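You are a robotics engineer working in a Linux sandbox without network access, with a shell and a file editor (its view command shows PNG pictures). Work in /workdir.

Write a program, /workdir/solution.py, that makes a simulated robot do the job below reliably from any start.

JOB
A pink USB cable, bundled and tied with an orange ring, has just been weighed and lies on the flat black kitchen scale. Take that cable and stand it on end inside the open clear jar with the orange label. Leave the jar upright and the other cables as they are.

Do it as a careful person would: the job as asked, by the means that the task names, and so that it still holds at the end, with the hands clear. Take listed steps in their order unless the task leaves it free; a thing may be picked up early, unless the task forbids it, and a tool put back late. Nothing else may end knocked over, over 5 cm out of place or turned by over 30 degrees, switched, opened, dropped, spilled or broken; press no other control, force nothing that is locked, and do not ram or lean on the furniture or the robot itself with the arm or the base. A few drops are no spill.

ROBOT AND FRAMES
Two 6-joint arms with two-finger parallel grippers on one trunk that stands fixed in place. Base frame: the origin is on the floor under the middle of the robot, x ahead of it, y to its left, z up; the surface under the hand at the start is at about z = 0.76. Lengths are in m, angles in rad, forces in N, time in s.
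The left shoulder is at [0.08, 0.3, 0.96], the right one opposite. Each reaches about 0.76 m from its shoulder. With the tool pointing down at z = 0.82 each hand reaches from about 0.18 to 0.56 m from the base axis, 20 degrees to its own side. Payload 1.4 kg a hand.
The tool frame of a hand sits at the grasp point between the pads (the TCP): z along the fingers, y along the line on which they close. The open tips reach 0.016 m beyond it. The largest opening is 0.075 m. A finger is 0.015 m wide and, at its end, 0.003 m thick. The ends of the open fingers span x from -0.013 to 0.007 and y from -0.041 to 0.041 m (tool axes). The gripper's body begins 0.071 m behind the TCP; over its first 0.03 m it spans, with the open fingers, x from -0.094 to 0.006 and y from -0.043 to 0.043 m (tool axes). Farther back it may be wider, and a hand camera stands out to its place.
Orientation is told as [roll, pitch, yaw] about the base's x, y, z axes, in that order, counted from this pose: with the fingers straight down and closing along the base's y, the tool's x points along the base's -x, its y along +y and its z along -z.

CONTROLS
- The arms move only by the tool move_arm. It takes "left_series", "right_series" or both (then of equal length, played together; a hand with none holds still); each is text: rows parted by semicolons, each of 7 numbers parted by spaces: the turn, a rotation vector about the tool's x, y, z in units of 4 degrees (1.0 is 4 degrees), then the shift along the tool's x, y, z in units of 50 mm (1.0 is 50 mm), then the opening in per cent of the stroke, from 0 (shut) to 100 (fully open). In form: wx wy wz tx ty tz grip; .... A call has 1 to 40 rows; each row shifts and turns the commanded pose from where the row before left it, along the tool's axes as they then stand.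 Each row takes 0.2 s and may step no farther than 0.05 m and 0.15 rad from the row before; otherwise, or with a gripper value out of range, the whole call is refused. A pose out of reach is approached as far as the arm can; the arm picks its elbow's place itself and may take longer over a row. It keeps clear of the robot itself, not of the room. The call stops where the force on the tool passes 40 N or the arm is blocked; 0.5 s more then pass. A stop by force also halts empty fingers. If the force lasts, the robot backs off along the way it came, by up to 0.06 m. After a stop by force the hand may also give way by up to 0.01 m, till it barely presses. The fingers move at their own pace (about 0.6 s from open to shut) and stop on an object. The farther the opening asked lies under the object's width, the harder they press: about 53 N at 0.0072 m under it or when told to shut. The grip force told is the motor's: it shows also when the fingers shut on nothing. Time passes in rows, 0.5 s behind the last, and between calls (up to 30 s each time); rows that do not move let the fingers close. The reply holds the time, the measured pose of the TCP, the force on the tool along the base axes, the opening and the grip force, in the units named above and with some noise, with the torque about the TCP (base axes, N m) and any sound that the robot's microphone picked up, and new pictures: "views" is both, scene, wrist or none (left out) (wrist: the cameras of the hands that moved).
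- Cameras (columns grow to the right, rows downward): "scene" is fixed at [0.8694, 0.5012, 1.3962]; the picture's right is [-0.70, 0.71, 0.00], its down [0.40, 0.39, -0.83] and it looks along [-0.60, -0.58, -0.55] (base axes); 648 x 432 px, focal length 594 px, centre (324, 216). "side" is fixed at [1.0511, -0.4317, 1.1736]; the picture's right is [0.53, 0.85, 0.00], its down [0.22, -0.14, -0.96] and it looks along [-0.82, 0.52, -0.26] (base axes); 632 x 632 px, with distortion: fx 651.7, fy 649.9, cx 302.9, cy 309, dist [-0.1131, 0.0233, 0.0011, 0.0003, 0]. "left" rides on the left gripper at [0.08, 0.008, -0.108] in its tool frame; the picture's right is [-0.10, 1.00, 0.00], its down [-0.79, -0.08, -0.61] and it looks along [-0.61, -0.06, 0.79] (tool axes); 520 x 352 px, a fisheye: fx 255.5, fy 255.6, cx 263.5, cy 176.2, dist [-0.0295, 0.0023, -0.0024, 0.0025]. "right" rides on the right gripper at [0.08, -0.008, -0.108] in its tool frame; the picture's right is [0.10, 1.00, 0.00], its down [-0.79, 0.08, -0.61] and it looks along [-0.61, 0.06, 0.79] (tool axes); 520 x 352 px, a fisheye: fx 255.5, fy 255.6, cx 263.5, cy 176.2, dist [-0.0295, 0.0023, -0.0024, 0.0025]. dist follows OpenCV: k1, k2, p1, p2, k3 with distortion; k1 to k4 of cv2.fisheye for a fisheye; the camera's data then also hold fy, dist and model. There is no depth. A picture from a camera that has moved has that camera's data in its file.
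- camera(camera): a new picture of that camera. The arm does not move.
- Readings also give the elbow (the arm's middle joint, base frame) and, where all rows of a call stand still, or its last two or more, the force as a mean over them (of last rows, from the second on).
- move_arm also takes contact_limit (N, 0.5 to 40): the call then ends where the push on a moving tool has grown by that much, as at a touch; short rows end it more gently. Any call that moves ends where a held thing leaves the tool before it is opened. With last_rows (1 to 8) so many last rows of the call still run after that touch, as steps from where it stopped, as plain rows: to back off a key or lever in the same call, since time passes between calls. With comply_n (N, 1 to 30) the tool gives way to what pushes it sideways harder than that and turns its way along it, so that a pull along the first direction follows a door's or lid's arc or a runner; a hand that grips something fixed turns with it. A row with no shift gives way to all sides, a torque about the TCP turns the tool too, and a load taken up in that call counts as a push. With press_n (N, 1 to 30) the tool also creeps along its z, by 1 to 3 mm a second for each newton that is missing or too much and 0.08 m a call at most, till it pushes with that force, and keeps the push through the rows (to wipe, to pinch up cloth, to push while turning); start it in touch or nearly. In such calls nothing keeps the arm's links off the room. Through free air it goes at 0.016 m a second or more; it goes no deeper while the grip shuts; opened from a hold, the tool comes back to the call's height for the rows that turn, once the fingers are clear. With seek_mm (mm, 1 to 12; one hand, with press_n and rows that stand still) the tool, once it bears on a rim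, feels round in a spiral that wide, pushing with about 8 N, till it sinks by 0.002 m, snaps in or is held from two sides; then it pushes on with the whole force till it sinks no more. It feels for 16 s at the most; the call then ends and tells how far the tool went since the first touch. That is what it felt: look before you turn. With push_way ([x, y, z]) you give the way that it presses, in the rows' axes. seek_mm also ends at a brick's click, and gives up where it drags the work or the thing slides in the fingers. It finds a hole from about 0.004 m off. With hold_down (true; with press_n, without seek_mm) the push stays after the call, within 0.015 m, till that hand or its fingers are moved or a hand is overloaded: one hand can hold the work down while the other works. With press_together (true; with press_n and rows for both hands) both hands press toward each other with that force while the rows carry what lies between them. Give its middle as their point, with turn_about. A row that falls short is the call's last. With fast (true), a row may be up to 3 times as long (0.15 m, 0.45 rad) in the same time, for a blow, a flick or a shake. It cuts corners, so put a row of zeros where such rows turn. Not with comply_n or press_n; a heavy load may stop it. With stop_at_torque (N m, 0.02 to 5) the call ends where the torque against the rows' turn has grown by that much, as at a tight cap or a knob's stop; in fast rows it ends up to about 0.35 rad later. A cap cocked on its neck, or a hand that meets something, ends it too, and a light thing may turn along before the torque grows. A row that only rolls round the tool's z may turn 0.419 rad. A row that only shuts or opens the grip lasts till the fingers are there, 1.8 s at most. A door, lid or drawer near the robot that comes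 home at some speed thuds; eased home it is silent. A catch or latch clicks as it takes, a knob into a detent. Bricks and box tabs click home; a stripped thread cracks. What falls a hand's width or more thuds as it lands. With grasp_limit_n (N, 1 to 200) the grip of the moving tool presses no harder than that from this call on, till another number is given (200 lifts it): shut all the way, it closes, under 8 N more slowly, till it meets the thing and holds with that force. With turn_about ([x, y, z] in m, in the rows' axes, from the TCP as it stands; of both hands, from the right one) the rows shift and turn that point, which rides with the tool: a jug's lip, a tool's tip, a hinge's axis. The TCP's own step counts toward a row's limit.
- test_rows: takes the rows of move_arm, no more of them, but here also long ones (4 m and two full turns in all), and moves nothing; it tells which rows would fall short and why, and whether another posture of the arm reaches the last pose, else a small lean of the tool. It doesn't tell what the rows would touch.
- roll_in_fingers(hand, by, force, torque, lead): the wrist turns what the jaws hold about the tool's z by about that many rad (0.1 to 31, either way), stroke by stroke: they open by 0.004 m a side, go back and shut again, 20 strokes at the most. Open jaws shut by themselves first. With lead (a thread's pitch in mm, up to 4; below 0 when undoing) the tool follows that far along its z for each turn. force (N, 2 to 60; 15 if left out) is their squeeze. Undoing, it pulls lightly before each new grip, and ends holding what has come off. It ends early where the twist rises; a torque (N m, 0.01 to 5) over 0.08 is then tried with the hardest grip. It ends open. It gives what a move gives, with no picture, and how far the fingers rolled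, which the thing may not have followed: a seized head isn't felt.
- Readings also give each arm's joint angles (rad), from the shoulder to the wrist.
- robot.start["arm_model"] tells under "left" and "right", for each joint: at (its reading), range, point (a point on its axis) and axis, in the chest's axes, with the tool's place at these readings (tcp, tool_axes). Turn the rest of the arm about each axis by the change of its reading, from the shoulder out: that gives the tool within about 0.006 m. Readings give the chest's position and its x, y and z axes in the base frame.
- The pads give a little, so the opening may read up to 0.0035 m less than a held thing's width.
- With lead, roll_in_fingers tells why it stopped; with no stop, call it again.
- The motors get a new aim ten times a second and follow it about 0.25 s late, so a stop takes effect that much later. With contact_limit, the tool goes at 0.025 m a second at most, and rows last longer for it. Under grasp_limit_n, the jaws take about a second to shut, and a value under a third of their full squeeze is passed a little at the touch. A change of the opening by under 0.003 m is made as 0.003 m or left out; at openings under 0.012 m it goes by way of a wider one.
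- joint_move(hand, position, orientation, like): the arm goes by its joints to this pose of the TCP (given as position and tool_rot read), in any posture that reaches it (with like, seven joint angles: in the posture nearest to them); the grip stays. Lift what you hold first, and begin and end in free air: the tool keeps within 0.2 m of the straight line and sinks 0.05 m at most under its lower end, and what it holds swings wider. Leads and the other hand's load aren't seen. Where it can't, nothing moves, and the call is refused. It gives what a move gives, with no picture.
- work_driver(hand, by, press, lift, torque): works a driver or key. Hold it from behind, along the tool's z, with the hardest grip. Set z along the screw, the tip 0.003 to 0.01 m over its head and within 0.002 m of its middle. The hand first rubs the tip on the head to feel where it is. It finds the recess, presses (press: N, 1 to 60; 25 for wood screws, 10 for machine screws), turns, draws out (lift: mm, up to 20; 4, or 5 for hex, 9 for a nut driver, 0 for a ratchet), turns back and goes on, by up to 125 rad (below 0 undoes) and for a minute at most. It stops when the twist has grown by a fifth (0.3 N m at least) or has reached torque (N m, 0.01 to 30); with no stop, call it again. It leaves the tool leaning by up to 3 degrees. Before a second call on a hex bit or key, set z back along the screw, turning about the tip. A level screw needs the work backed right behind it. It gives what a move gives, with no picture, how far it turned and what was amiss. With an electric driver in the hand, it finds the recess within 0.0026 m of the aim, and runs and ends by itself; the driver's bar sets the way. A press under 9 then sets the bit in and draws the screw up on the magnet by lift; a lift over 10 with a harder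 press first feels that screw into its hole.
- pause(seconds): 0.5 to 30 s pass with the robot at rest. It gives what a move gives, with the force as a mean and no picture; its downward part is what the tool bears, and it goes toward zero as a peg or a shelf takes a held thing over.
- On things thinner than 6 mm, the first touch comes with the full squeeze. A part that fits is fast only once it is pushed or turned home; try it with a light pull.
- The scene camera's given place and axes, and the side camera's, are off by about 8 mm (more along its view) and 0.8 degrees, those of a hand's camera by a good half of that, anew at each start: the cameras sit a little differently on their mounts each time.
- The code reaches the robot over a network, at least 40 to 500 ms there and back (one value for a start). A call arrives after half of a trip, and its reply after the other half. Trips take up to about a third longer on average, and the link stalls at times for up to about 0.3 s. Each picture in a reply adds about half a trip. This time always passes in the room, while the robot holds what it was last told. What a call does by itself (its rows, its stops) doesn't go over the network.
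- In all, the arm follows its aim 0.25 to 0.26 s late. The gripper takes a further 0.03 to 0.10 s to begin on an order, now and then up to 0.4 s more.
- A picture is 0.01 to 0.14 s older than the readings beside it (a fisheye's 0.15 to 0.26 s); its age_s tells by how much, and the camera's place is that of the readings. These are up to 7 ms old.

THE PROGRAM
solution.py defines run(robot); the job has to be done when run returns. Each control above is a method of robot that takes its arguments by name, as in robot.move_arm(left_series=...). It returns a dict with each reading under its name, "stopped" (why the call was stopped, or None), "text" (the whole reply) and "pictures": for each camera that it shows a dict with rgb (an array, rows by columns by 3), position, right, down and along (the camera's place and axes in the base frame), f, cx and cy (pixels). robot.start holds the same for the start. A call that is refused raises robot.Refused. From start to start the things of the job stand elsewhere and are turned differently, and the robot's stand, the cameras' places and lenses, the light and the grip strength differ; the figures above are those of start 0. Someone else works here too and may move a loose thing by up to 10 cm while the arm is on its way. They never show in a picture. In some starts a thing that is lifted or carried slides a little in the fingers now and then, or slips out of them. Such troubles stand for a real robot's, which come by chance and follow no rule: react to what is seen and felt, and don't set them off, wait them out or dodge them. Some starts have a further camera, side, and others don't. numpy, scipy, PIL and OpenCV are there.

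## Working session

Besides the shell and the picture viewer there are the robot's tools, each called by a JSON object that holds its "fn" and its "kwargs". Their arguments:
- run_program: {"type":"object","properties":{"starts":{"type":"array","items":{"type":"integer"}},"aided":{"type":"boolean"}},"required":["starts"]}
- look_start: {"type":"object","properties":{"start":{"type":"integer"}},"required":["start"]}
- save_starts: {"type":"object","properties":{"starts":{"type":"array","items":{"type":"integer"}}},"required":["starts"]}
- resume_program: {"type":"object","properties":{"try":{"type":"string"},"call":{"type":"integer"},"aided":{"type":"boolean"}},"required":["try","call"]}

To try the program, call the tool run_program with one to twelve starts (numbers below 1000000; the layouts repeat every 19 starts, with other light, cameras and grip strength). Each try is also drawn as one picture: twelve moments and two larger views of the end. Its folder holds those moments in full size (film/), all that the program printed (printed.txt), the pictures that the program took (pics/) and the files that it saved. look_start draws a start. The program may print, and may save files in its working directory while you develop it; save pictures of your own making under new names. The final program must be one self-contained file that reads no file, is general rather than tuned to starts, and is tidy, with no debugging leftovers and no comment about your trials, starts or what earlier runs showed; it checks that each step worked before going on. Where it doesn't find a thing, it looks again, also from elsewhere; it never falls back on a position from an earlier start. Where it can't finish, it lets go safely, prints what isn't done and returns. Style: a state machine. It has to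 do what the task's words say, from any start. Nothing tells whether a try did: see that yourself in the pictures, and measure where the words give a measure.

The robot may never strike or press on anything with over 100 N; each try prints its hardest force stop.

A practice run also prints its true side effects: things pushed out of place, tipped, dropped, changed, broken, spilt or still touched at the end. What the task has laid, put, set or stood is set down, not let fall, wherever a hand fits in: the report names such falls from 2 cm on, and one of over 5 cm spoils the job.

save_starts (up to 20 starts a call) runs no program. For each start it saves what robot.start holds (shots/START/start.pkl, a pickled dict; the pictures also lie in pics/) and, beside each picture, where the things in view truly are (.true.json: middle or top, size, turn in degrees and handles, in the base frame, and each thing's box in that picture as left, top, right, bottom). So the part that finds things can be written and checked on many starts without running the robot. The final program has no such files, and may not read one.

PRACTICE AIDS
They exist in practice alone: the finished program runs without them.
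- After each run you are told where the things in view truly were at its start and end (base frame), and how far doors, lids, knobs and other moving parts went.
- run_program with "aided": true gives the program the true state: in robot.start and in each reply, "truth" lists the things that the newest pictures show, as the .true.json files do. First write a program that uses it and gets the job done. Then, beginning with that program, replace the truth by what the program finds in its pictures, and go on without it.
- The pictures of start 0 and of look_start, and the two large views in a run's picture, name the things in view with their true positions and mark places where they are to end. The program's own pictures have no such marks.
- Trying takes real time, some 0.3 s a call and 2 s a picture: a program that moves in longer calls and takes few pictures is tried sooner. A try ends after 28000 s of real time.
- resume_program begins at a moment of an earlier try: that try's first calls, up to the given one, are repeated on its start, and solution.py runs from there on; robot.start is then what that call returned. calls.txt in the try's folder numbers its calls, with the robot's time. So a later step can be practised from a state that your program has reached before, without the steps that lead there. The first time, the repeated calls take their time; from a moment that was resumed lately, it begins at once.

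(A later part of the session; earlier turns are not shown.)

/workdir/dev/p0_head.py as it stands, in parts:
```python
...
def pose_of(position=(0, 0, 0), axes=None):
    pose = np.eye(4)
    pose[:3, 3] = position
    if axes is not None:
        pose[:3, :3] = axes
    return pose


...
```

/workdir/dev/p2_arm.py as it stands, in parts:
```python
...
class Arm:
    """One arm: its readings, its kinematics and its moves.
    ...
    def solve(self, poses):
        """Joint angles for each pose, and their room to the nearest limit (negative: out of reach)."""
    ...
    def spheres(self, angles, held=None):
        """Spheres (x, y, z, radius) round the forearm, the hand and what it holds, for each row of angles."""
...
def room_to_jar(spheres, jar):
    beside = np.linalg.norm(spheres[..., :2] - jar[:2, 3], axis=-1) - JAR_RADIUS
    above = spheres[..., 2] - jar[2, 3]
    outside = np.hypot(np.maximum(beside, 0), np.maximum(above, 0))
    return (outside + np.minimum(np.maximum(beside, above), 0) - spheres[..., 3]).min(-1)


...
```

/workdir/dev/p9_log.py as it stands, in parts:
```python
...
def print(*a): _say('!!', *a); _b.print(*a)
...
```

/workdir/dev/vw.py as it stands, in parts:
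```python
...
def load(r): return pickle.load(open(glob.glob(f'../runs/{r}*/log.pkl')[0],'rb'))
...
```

```bash
cd /workdir/dev && python3 an.py 018 | cut -c1-260; sed -n '/== carry/,$p' ../runs/018_start64/trace.txt | cut -c1-210 | head -130
```

```text
018_start312000 cmove [0 0 0] jmove [-3  5] gaps 0.0201 0.0126 moved 0,21,1,2,5,1,0 held [21 -4 38] 26d jar>=0.54 lc [[1.04]] sh [1.0] FAULT none True
018_start448334 cmove [0 0 0] jmove [0 0] gaps 0.0202 0.0129 moved 3,28,1,4,2,0,0 held [16  0 37] 24d jar>=0.63 lc [[1.06]] sh [0.94] FAULT none True
018_start50 cmove [0 0 0] jmove [0 0] gaps 0.0204 0.0126 moved 8,11,2,2,3,3,1 held [21 -2 39] 23d jar>=0.47 lc [[1.07]] sh [0.99] FAULT slide_waist True
018_start51 cmove [0 0 0] jmove [0 0] gaps 0.0199 0.0126 moved 11,13,1,1,2,1,0 held [15 -2 39] 23d jar>=0.61 lc [[1.07]] sh [0.96] FAULT slide_waist True
018_start52 cmove [0 0 0] jmove [0 0] gaps 0.0186 0.0125 moved 6,23,4,2,4,1,0 held [20 -2 35] 28d jar>=0.52 lc [[0.89]] sh [0.98] FAULT tilt-18 True
018_start53 cmove [0 0 0] jmove [-14   5] gaps 0.022 0.012 moved 1,16,8,2,6,2,1 held [15  4 25] 35d jar>=0.47 lc [[1.06]] sh [0.45] FAULT tilt-28 True
018_start54 cmove [0 0 0] jmove [0 0] gaps 0.0211 0.0124 moved 2,15,2,1,3,1,1 held [18 -3 38] 25d jar>=0.54 lc [[1.07]] sh [0.97] FAULT tilt20 True
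018_start63 cmove [-24 124  -9] jmove [-1  0] gaps 0.0206 0.0262 0.0126 moved 3,None,None,5,9,3,2,5,2,0 held [18  6 38] 22d jar>=0.58 lc [[1.07], [1.07]] sh [0.7] FAULT drop_meet True; TAKE_OVER: the taking hand does not see the cable
018_start64 cmove [ -74 -130  213] jmove [-42  -4] gaps 0.0198 0.0124 0.0201 0.0124 moved 3,18,2,3,2,1,13,2,0,0,1,0,1 held [16  1 36] 25d jar>=0.71 lc [[1.07], [1.03]] sh [0.16] FAULT drop_taken True; CARRY: the cable has slipped out of the left hand; CARRY: t
018_start66 cmove [-18 121  -9] jmove [3 9] gaps 0.0228 moved 3,None,None lc [[1.07], [1.06], [1.06], [1.06], [1.06], [1.06], [1.06]] sh [] FAULT drop_meet True; TAKE_OVER: the taking hand does not see the cable; REACH: no hand can get at the cable; REACH: no 
018_start923198 cmove [0 0 0] jmove [0 0] gaps 0.0244 0.0126 moved 5,18,2,1,2,1,1 held [17  3 38] 23d jar>=0.56 lc [[1.07]] sh [1.0] FAULT none True
018_start925556 cmove [0 0 0] jmove [0 0] gaps 0.0197 0.0126 moved 2,8,1,2,3,1,1 held [20  5 37] 26d jar>=0.53 lc [[1.07]] sh [0.9] FAULT none True
== carry t=81.2
  #15 scene cable ([0.536, -0.022, 0.767], -66.0, [0.76, 0.773]) jar ([0.429, 0.026, 0.828], 0)
     find_jar#15: [0.431 0.03  0.899] up [ 0.    -0.016] score 0.47
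   l sweep 3.5s [0.361 0.081 1.03 ] err [ 3 -2 -7] 0d gap 0.0 q [36  9 85 61 90  0]
!! CARRY: the cable has slipped out of the left hand
== recover t=84.7
== verify t=84.7
   l sweep 1.3s [0.363 0.079 1.   ] err [-3  2  7] 1d gap 0.0 q [36  9 92 54 90  0]
  #16 left cable ([0.536, -0.022, 0.767], -66.0, [0.76, 0.773]) jar ([0.429, 0.026, 0.828], 0)
     find_jar#16: [0.431 0.034 0.894] up [ 0.022 -0.032] score 0.71
     standing_share#16: 0.16
== survey t=86.0
   l sweep 2.5s [0.373 0.271 1.038] err [ 3  0 -2] 1d gap 0.0 q [  0 -10 104  55  74 -25]
  #17 scene cable ([0.536, -0.022, 0.767], -66.0, [0.76, 0.773]) jar ([0.429, 0.026, 0.828], 0)
  #18 side cable ([0.536, -0.022, 0.767], -66.0, [0.76, 0.773]) jar ([0.429, 0.026, 0.828], 0)
  #19 left cable ([0.536, -0.022, 0.767], -66.0, [0.76, 0.773]) jar ([0.429, 0.026, 0.828], 0)
  #20 right cable ([0.536, -0.022, 0.767], -66.0, [0.76, 0.773]) jar ([0.429, 0.026, 0.828], 0)
     find_jar#17: [0.431 0.03  0.899] up [ 0.001 -0.014] score 0.48
     find_jar#18: [0.439 0.008 0.91 ] up [-0.003 -0.003] score 0.29
     find_jar#19: [0.43  0.029 0.888] up [ 0.034 -0.019] score 0.29
     find_jar#20: [0.435 0.027 0.917] up [-0.014 -0.026] score 0.66
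     lying_cables#17: [(array([ 0.544, -0.01 ,  0.784]), 1.05)]
     lying_cables#18: [(array([ 0.547, -0.036,  0.784]), 1.04)]
     lying_cables#19: []
     lying_cables#20: [(array([ 0.548, -0.013,  0.784]), 0.86)]
== reach t=88.5
   l sweep 6.2s [0.527 0.001 0.878] err [ 1 -3 12] 2d gap 0.0747 q [ 32  50  58  44  78 -32]
  #21 left cable ([0.536, -0.022, 0.767], -66.0, [0.76, 0.773]) jar ([0.429, 0.026, 0.828], 0)
     lying_cables#21: [(array([ 0.533, -0.009,  0.784]), 1.03)]
     sight_cable#21: [ 0.535 -0.013  0.775] moved [  2  -4 -10] tool [ 36 -10  97] ax [ 0.86   0.03  -0.509]
  #22 scene cable ([0.536, -0.022, 0.767], -66.0, [0.76, 0.773]) jar ([0.429, 0.026, 0.828], 0)
     find_jar#22: [0.431 0.03  0.899] up [ 0.005 -0.016] score 0.34
== grasp t=94.7
   l glide 5.5s [ 0.532 -0.005  0.816] err [0 1 0] 0d gap 0.0546
  #23 left cable ([0.536, -0.022, 0.767], -66.0, [0.76, 0.773]) jar ([0.387, 0.022, 0.811], 89)
     sight_cable#23: [ 0.539 -0.016  0.772] moved [ 5 -3 -3] tool [ 9  6 45] ax [ 0.876 -0.005 -0.482]
   l glide 2.4s [ 0.536 -0.009  0.797] err [1 0 1] 0d gap 0.0546
   l feel_down 5.1s [ 0.541 -0.012  0.775] (0.05,) went [  4  -3 -21] F [-2.55, 2.01, 4.33] gap 0.0546
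  #24 left cable ([0.536, -0.022, 0.767], -66.0, [0.76, 0.773]) jar ([0.387, 0.022, 0.811], 89)
     sight_cable#24: [ 0.539 -0.019  0.769] moved [ 0 -3 -3] tool [-2 -5  9] ax [ 0.862  0.003 -0.507]
   l grip 1.4s [ 0.538 -0.013  0.775] (0.034,) went [-3 -1 -1] F [-6.08, 3.78, 2.99] gap 0.0338
   l feel_down 2.0s [ 0.538 -0.013  0.775] (0.025,) went [0 0 0] F [-5.52, 3.36, 4.43] gap 0.0338
   l grip 1.3s [ 0.541 -0.013  0.776] (0.0,) went [ 3 -1  1] F [-0.41, 0.4, 2.31] gap 0.0201
   l glide 3.2s [0.516 0.004 0.857] err [ 1 -1  1] 0d gap 0.0201
== present t=117.7
  #25 scene cable ([0.513, -0.007, 0.848], -67.0, [0.838, 0.857]) jar ([0.387, 0.022, 0.811], 89)
     find_jar#25: None
  #26 side cable ([0.513, -0.007, 0.848], -67.0, [0.838, 0.858]) jar ([0.387, 0.022, 0.811], 89)
     find_jar#26: None
  #27 right cable ([0.513, -0.007, 0.848], -67.0, [0.838, 0.858]) jar ([0.387, 0.022, 0.811], 89)
     find_jar#27: None
   l sweep 5.5s [ 0.5   -0.015  0.99 ] err [2 2 4] 1d gap 0.0198 q [ 21  40  69  31  26 -34]
  #28 left cable ([0.492, -0.029, 0.991], -82.0, [0.945, 1.036]) jar ([0.387, 0.022, 0.811], 89)
     sight_cable#28: [ 0.499 -0.024  0.99 ] moved [-1  0  1] tool [-2 -1  8] ax [-0.849 -0.033  0.528]
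   r sweep 3.4s [ 0.474 -0.116  1.069] err [-2 -3  2] 1d gap 0.0645 q [ 8 20 75 51 50 37]
== take_over t=126.6
   r glide 1.0s [ 0.475 -0.114  1.068] err [-1 -1  1] 0d gap 0.0645
  #29 right cable ([0.492, -0.029, 0.991], -83.0, [0.946, 1.036]) jar ([0.387, 0.022, 0.811], 89)
     sight_cable#29: [ 0.493 -0.025  1.002] moved [-6 -2 12] tool [ 20   7 110] ax [-0.468  0.011 -0.884]
   r glide 1.4s [ 0.486 -0.094  1.061] err [2 0 0] 0d gap 0.0645
  #30 right cable ([0.492, -0.029, 0.991], -83.0, [0.946, 1.036]) jar ([0.387, 0.022, 0.811], 89)
     sight_cable#30: [ 0.491 -0.027  1.002] moved [-2 -2  0] tool [20 -2 88] ax [-0.433 -0.001 -0.901]
   r glide 2.4s [ 0.489 -0.077  1.042] err [ 0  1 -2] 0d gap 0.0645
  #31 right cable ([0.492, -0.029, 0.991], -83.0, [0.946, 1.036]) jar ([0.387, 0.022, 0.811], 89)
     sight_cable#31: [ 0.491 -0.027  1.002] moved [0 0 0] tool [16  1 62] ax [-0.425 -0.002 -0.905]
   r glide 1.4s [ 0.496 -0.058  1.026] err [-1  0  1] 0d gap 0.0645
   r grip 1.5s [ 0.497 -0.058  1.025] (0.0,) went [ 0  0 -2] F [-6.48, -1.24, -0.37] gap 0.0124
   l grip 1.8s [ 0.5   -0.015  0.99 ] (0.055,) went [0 0 0] F [-0.51, 0.09, 0.02] gap 0.0549
   l glide 1.8s [0.502 0.042 1.008] err [-1  1 -2] 1d gap 0.0549
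   l sweep 3.3s [0.374 0.271 1.046] err [4 1 6] 2d gap 0.0549 q [ -1 -11 103  55  72 -26]
  #32 right cable ([0.492, -0.028, 0.991], -82.0, [0.945, 1.037]) jar ([0.387, 0.022, 0.811], 89)
     sight_cable#32: [ 0.492 -0.026  1.001] moved [0 0 0] tool [15  1 36] ax [ 0.419 -0.007  0.908]
== carry t=141.2
  #33 scene cable ([0.492, -0.028, 0.991], -82.0, [0.945, 1.037]) jar ([0.387, 0.022, 0.811], 89)
     find_jar#33: None
  #34 side cable ([0.492, -0.028, 0.991], -82.0, [0.945, 1.037]) jar ([0.387, 0.022, 0.811], 89)
     find_jar#34: None
  #35 left cable ([0.492, -0.028, 0.991], -82.0, [0.945, 1.037]) jar ([0.387, 0.022, 0.811], 89)
     find_jar#35: None
   r sweep 4.9s [ 0.367 -0.029  1.027] err [ 4  5 -7] 1d gap 0.0124 q [41 18 73 64 90  1]
  #36 right cable ([0.37, -0.035, 0.981], -177.0, [0.922, 1.04]) jar ([0.387, 0.022, 0.811], 89)
     sight_cable#36: [ 0.367 -0.027  0.988] moved [-1  1  0] tool [16  2 37] ax [0.418 0.013 0.908]
     find_jar#36: None
   r sweep 2.2s [ 0.309 -0.084  1.036] err [-3 -3  2] 1d gap 0.0124 q [41  1 91 64 90  0]
  #37 right cable ([0.311, -0.09, 0.991], 163.0, [0.932, 1.05]) jar ([0.387, 0.022, 0.811], 89)
     sight_cable#37: [ 0.308 -0.082  0.996] moved [0 0 0] tool [16  2 36] ax [0.42  0.016 0.907]
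     find_jar#37: None
   r sweep 2.5s [0.415 0.009 1.042] err [0 0 8] 2d gap 0.0124 q [41 32 51 69 90 -1]
  #38 right cable ([0.419, 0.005, 0.996], -162.0, [0.936, 1.056]) jar ([0.387, 0.022, 0.811], 89)
     sight_cable#38: [0.417 0.011 1.003] moved [ 1 -1  0] tool [16  1 36] ax [ 0.422 -0.011  0.906]
     find_jar#38: None
!! CARRY: the hand's camera does not show the jar
== recover t=150.8
== survey t=150.8
  #39 scene cable ([0.419, 0.005, 0.995], -162.0, [0.935, 1.055]) jar ([0.387, 0.022, 0.811], 89)
  #40 side cable ([0.419, 0.005, 0.995], -162.0, [0.935, 1.055]) jar ([0.387, 0.022, 0.811], 89)
  #41 left cable ([0.419, 0.005, 0.995], -162.0, [0.935, 1.055]) jar ([0.387, 0.022, 0.811], 89)
  #42 right cable ([0.419, 0.005, 0.995], -162.0, [0.935, 1.055]) jar ([0.387, 0.022, 0.811], 89)
     find_jar#39: None
     find_jar#40: None
     find_jar#41: None
     find_jar#42: None
   l sweep 4.6s [0.357 0.202 1.04 ] err [-3  2  0] 0d gap 0.0549 q [18 16 72 87 90  3]
   r sweep 2.6s [ 0.363 -0.199  1.037] err [ 3  1 -3] 1d gap 0.0124 q [18 18 70 88 90  3]
  #43 scene cable ([0.349, -0.206, 0.998], 23.0, [0.937, 1.06]) jar ([0.387, 0.022, 0.811], 89)
  #44 side cable ([0.349, -0.206, 0.998], 23.0, [0.937, 1.06]) jar ([0.387, 0.022, 0.811], 89)
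  #45 left cable ([0.349, -0.206, 0.998], 23.0, [0.937, 1.06]) jar ([0.387, 0.022, 0.811], 89)
  #46 right cable ([0.349, -0.206, 0.998], 23.0, [0.937, 1.06]) jar ([0.387, 0.022, 0.811], 89)
     find_jar#43: None
     find_jar#44: None
     find_jar#45: None
     find_jar#46: None
   l sweep 4.2s [0.44  0.341 1.038] err [-1  1 -2] 1d gap 0.0549 q [-16  15  78  73  53 -66]
   r sweep 3.0s [ 0.437 -0.341  1.04 ] err [-3 -1  0] 1d gap 0.0124 q [-17  14  78  74  53 -66]
  #47 scene cable ([0.443, -0.329, 0.998], -123.0, [0.936, 1.059]) jar ([0.387, 0.022, 0.811], 89)
  #48 side cable ([0.443, -0.329, 0.998], -123.0, [0.936, 1.059]) jar ([0.387, 0.022, 0.811], 89)
  #49 left cable ([0.443, -0.329, 0.998], -123.0, [0.936, 1.059]) jar ([0.387, 0.022, 0.811], 89)
  #50 right cable ([0.443, -0.329, 0.998], -123.0, [0.936, 1.059]) jar ([0.387, 0.022, 0.811], 89)
     find_jar#47: None
     find_jar#48: None
     find_jar#49: None
     find_jar#50: None
!! The cable or the jar is not to be seen.
== finish t=165.2
   l sweep 3.8s [0.372 0.27  1.043] err [2 0 3] 1d gap 0.0549 q [  0 -10 103  56  72 -26]
== lay_back t=169.0
   r sweep 6.6s [ 0.542 -0.056  0.851] err [ 5 -1 10] 2d gap 0.0124 q [ 11  56  69  42  47 105]
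   r feel_down 8.9s [ 0.544 -0.051  0.814] (0.15,) went [  2   5 -37] F [-4.69, -1.15, 5.02] gap 0.0124
   r grip 1.3s [ 0.548 -0.051  0.816] (0.0324,) went [3 0 2] F [-5.32, -0.55, 3.95] gap 0.0322
   r glide 2.6s [ 0.544 -0.057  0.849] err [ 1  0 -2] 1d gap 0.0322
```

View /workdir/runs/018_start64/film.png

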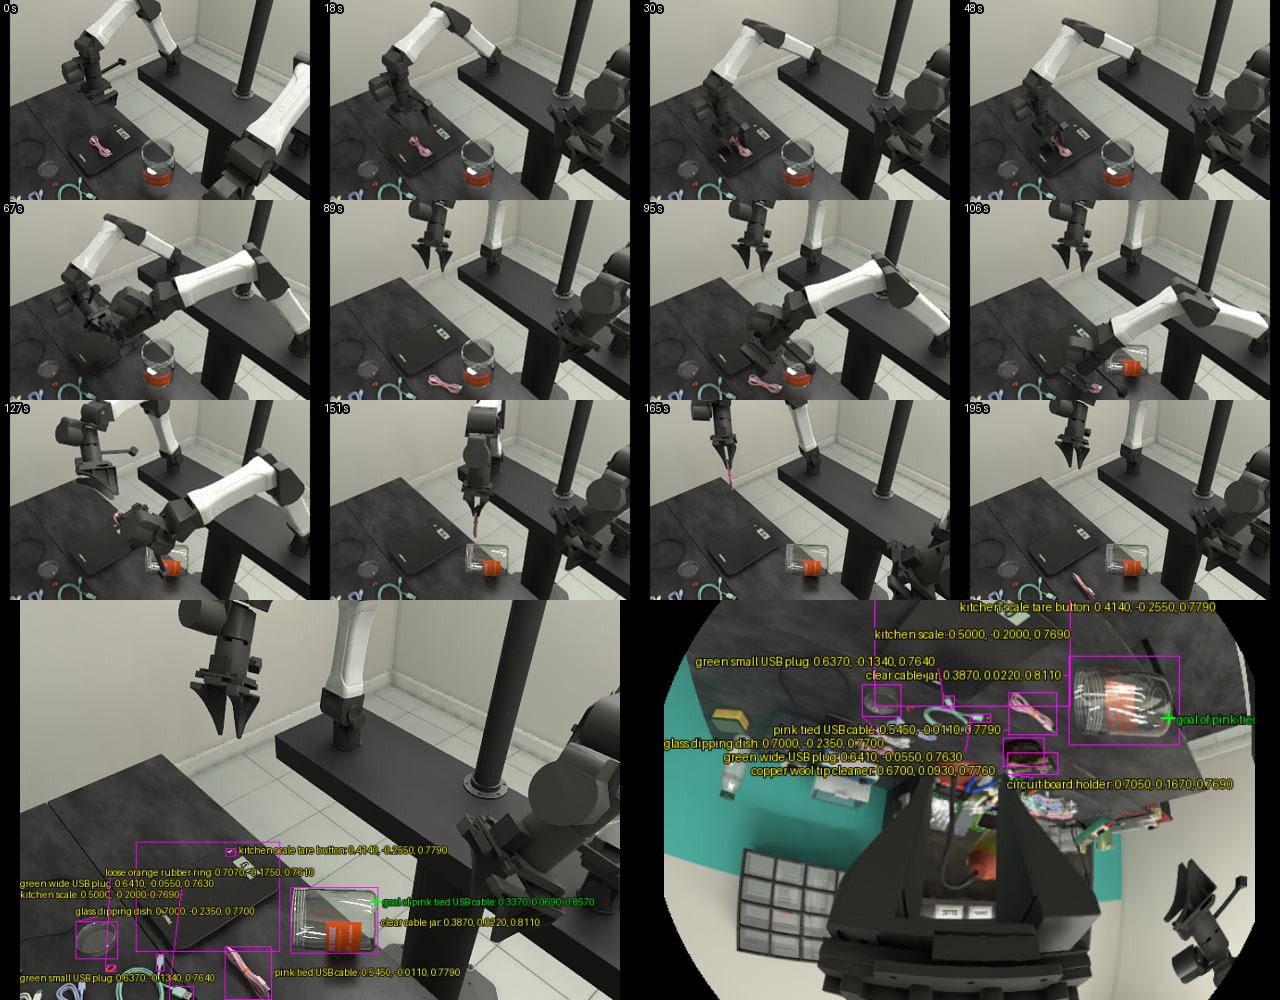

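```bash
cd /workdir/dev && cat t10.py; cat > d3.py <<'EOF'
import pickle,glob,types
exec(open('p0_head.py').read()+open('p1_see.py').read()+open('p2_arm.py').read())
np.set_printoptions(precision=3,suppress=True,linewidth=170)
st=pickle.load(open(sorted(glob.glob('../shots/*/start.pkl'))[0],'rb'))
robot=types.SimpleNamespace(start=st);rd=dict(st);arms={s:Arm(robot,s,rd) for s in('left','right')}
L=pickle.load(open('../runs/018_start64/log.pkl','rb'))
for jar in (pose_of((0.429,0.026,0.896)),pose_of((0.431,0.030,0.896))):
  for n in (21,23,24):
    P=L[n]['poses']['left'];a=arms['left'];q,r=a.solve(P);S=a.spheres(q)
    print(n,P[:3,3],np.round(1000*np.array([room_to_jar(S[:,i:i+1],jar)[0] for i in range(S.shape[1])])).astype(int))
EOF
python3 d3.py; ls ../runs/018_start64/film | head -20
```

```text
from t4 import *
from multiprocessing import Pool
rng=np.random.default_rng(1);A=rng.uniform(0,2*np.pi,200);D=rng.uniform(0.05,0.1,200);OFF=np.c_[D*np.cos(A),D*np.sin(A),0*A]
def sw2(a,g,o,jar):
    p=plan_swing(a,g,o,jar);S=a.spheres(p,a.held);put(a,p[-1])
    R=np.array([room_to_jar(S,nudged(jar,d)) for d in OFF]);ok=R[:,0]>0
    return f" {100*((R.min(1)<0)&ok).mean():3.0f}/{100*((R.min(1)<0.01)&ok).mean():3.0f}"
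def sim2(s):
    T=truth(s);c,j=np.array(T['pink tied USB cable']['centre']),T['clear cable jar']['centre']
    st=pickle.load(open(f'../shots/{s}/start.pkl','rb'));rd=dict(st);rb=types.SimpleNamespace(start=st);R=np.random.default_rng(0)
    arms=[Arm(rb,k,rd) for k in('left','right')];jar=pose_of([j[0],j[1],0.896]);cable=pose_of(c)@turn(z=np.pi/2)
    for a in arms: put(a,a.solve(a.lookout(*LOOKOUTS[0]))[0][0])
    g,grip,lying=choose_pick(arms,cable,jar,WAIST_TILTS[0]);t=arms[g is arms[0]];gr=lying@np.linalg.inv(grip)
    out=f"{s:2d} {g.side[0]} tilt {np.degrees(np.arcsin(grip[2,0])):3.0f} roll {np.degrees(np.arcsin(grip[1,2])):3.0f} reach"+sw2(g,hover_pose(g,gr),t,jar);g.held=grip
    eg=taking_grip(t,jar);give,taking=choose_meeting(g,t,eg,np.array([c[0]-0.03,0.7*c[1],MEETING_Z]),jar,R);C=give@g.held
    out+=f" meet {C[:3,3]} give"+sw2(g,give,t,jar)+' take'+sw2(t,C@taking@shift(z=-TAKING_STANDOFFS[0]),g,jar)
    put(t,t.solve(C@taking)[0][0]);t.held=eg;g.held=None;put(g,g.solve(give@shift(z=-0.06))[0][0]);out+=' away'+sw2(g,g.lookout(*LOOKOUTS[0]),t,jar);g,t=t,g
    return out+" carry"+sw2(g,hanging_pose(g,g.held,jar,0.04,0.09),t,jar)
if __name__=='__main__':
    for o in Pool(2).map(sim2,range(19)): print(o)
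21 [0.527 0.001 0.878] [254 215 187 173 168 127  24  42  11  40  26  50  65  82  70  98  55  33]
23 [ 0.532 -0.005  0.816] [186 148 125 116 114  84  31  49  18  48   0  43  41  66  31  50  23  27]
24 [ 0.541 -0.012  0.775] [186 139 104  83  69  50  41  59  25  54   4  44  40  66  11  10  18  22]
21 [0.527 0.001 0.878] [253 215 187 173 168 126  24  41  11  39  26  49  65  82  70  98  54  30]
23 [ 0.532 -0.005  0.816] [185 147 124 116 113  83  31  48  18  47   0  41  41  66  30  49  20  22]
24 [ 0.541 -0.012  0.775] [185 138 103  83  69  49  41  58  25  53   3  42  41  65  10   9  15  18]
00_0s.png
01_18s.png
02_30s.png
03_48s.png
04_67s.png
05_89s.png
06_95s.png
07_106s.png
08_127s.png
09_151s.png
10_165s.png
11_195s.png
```

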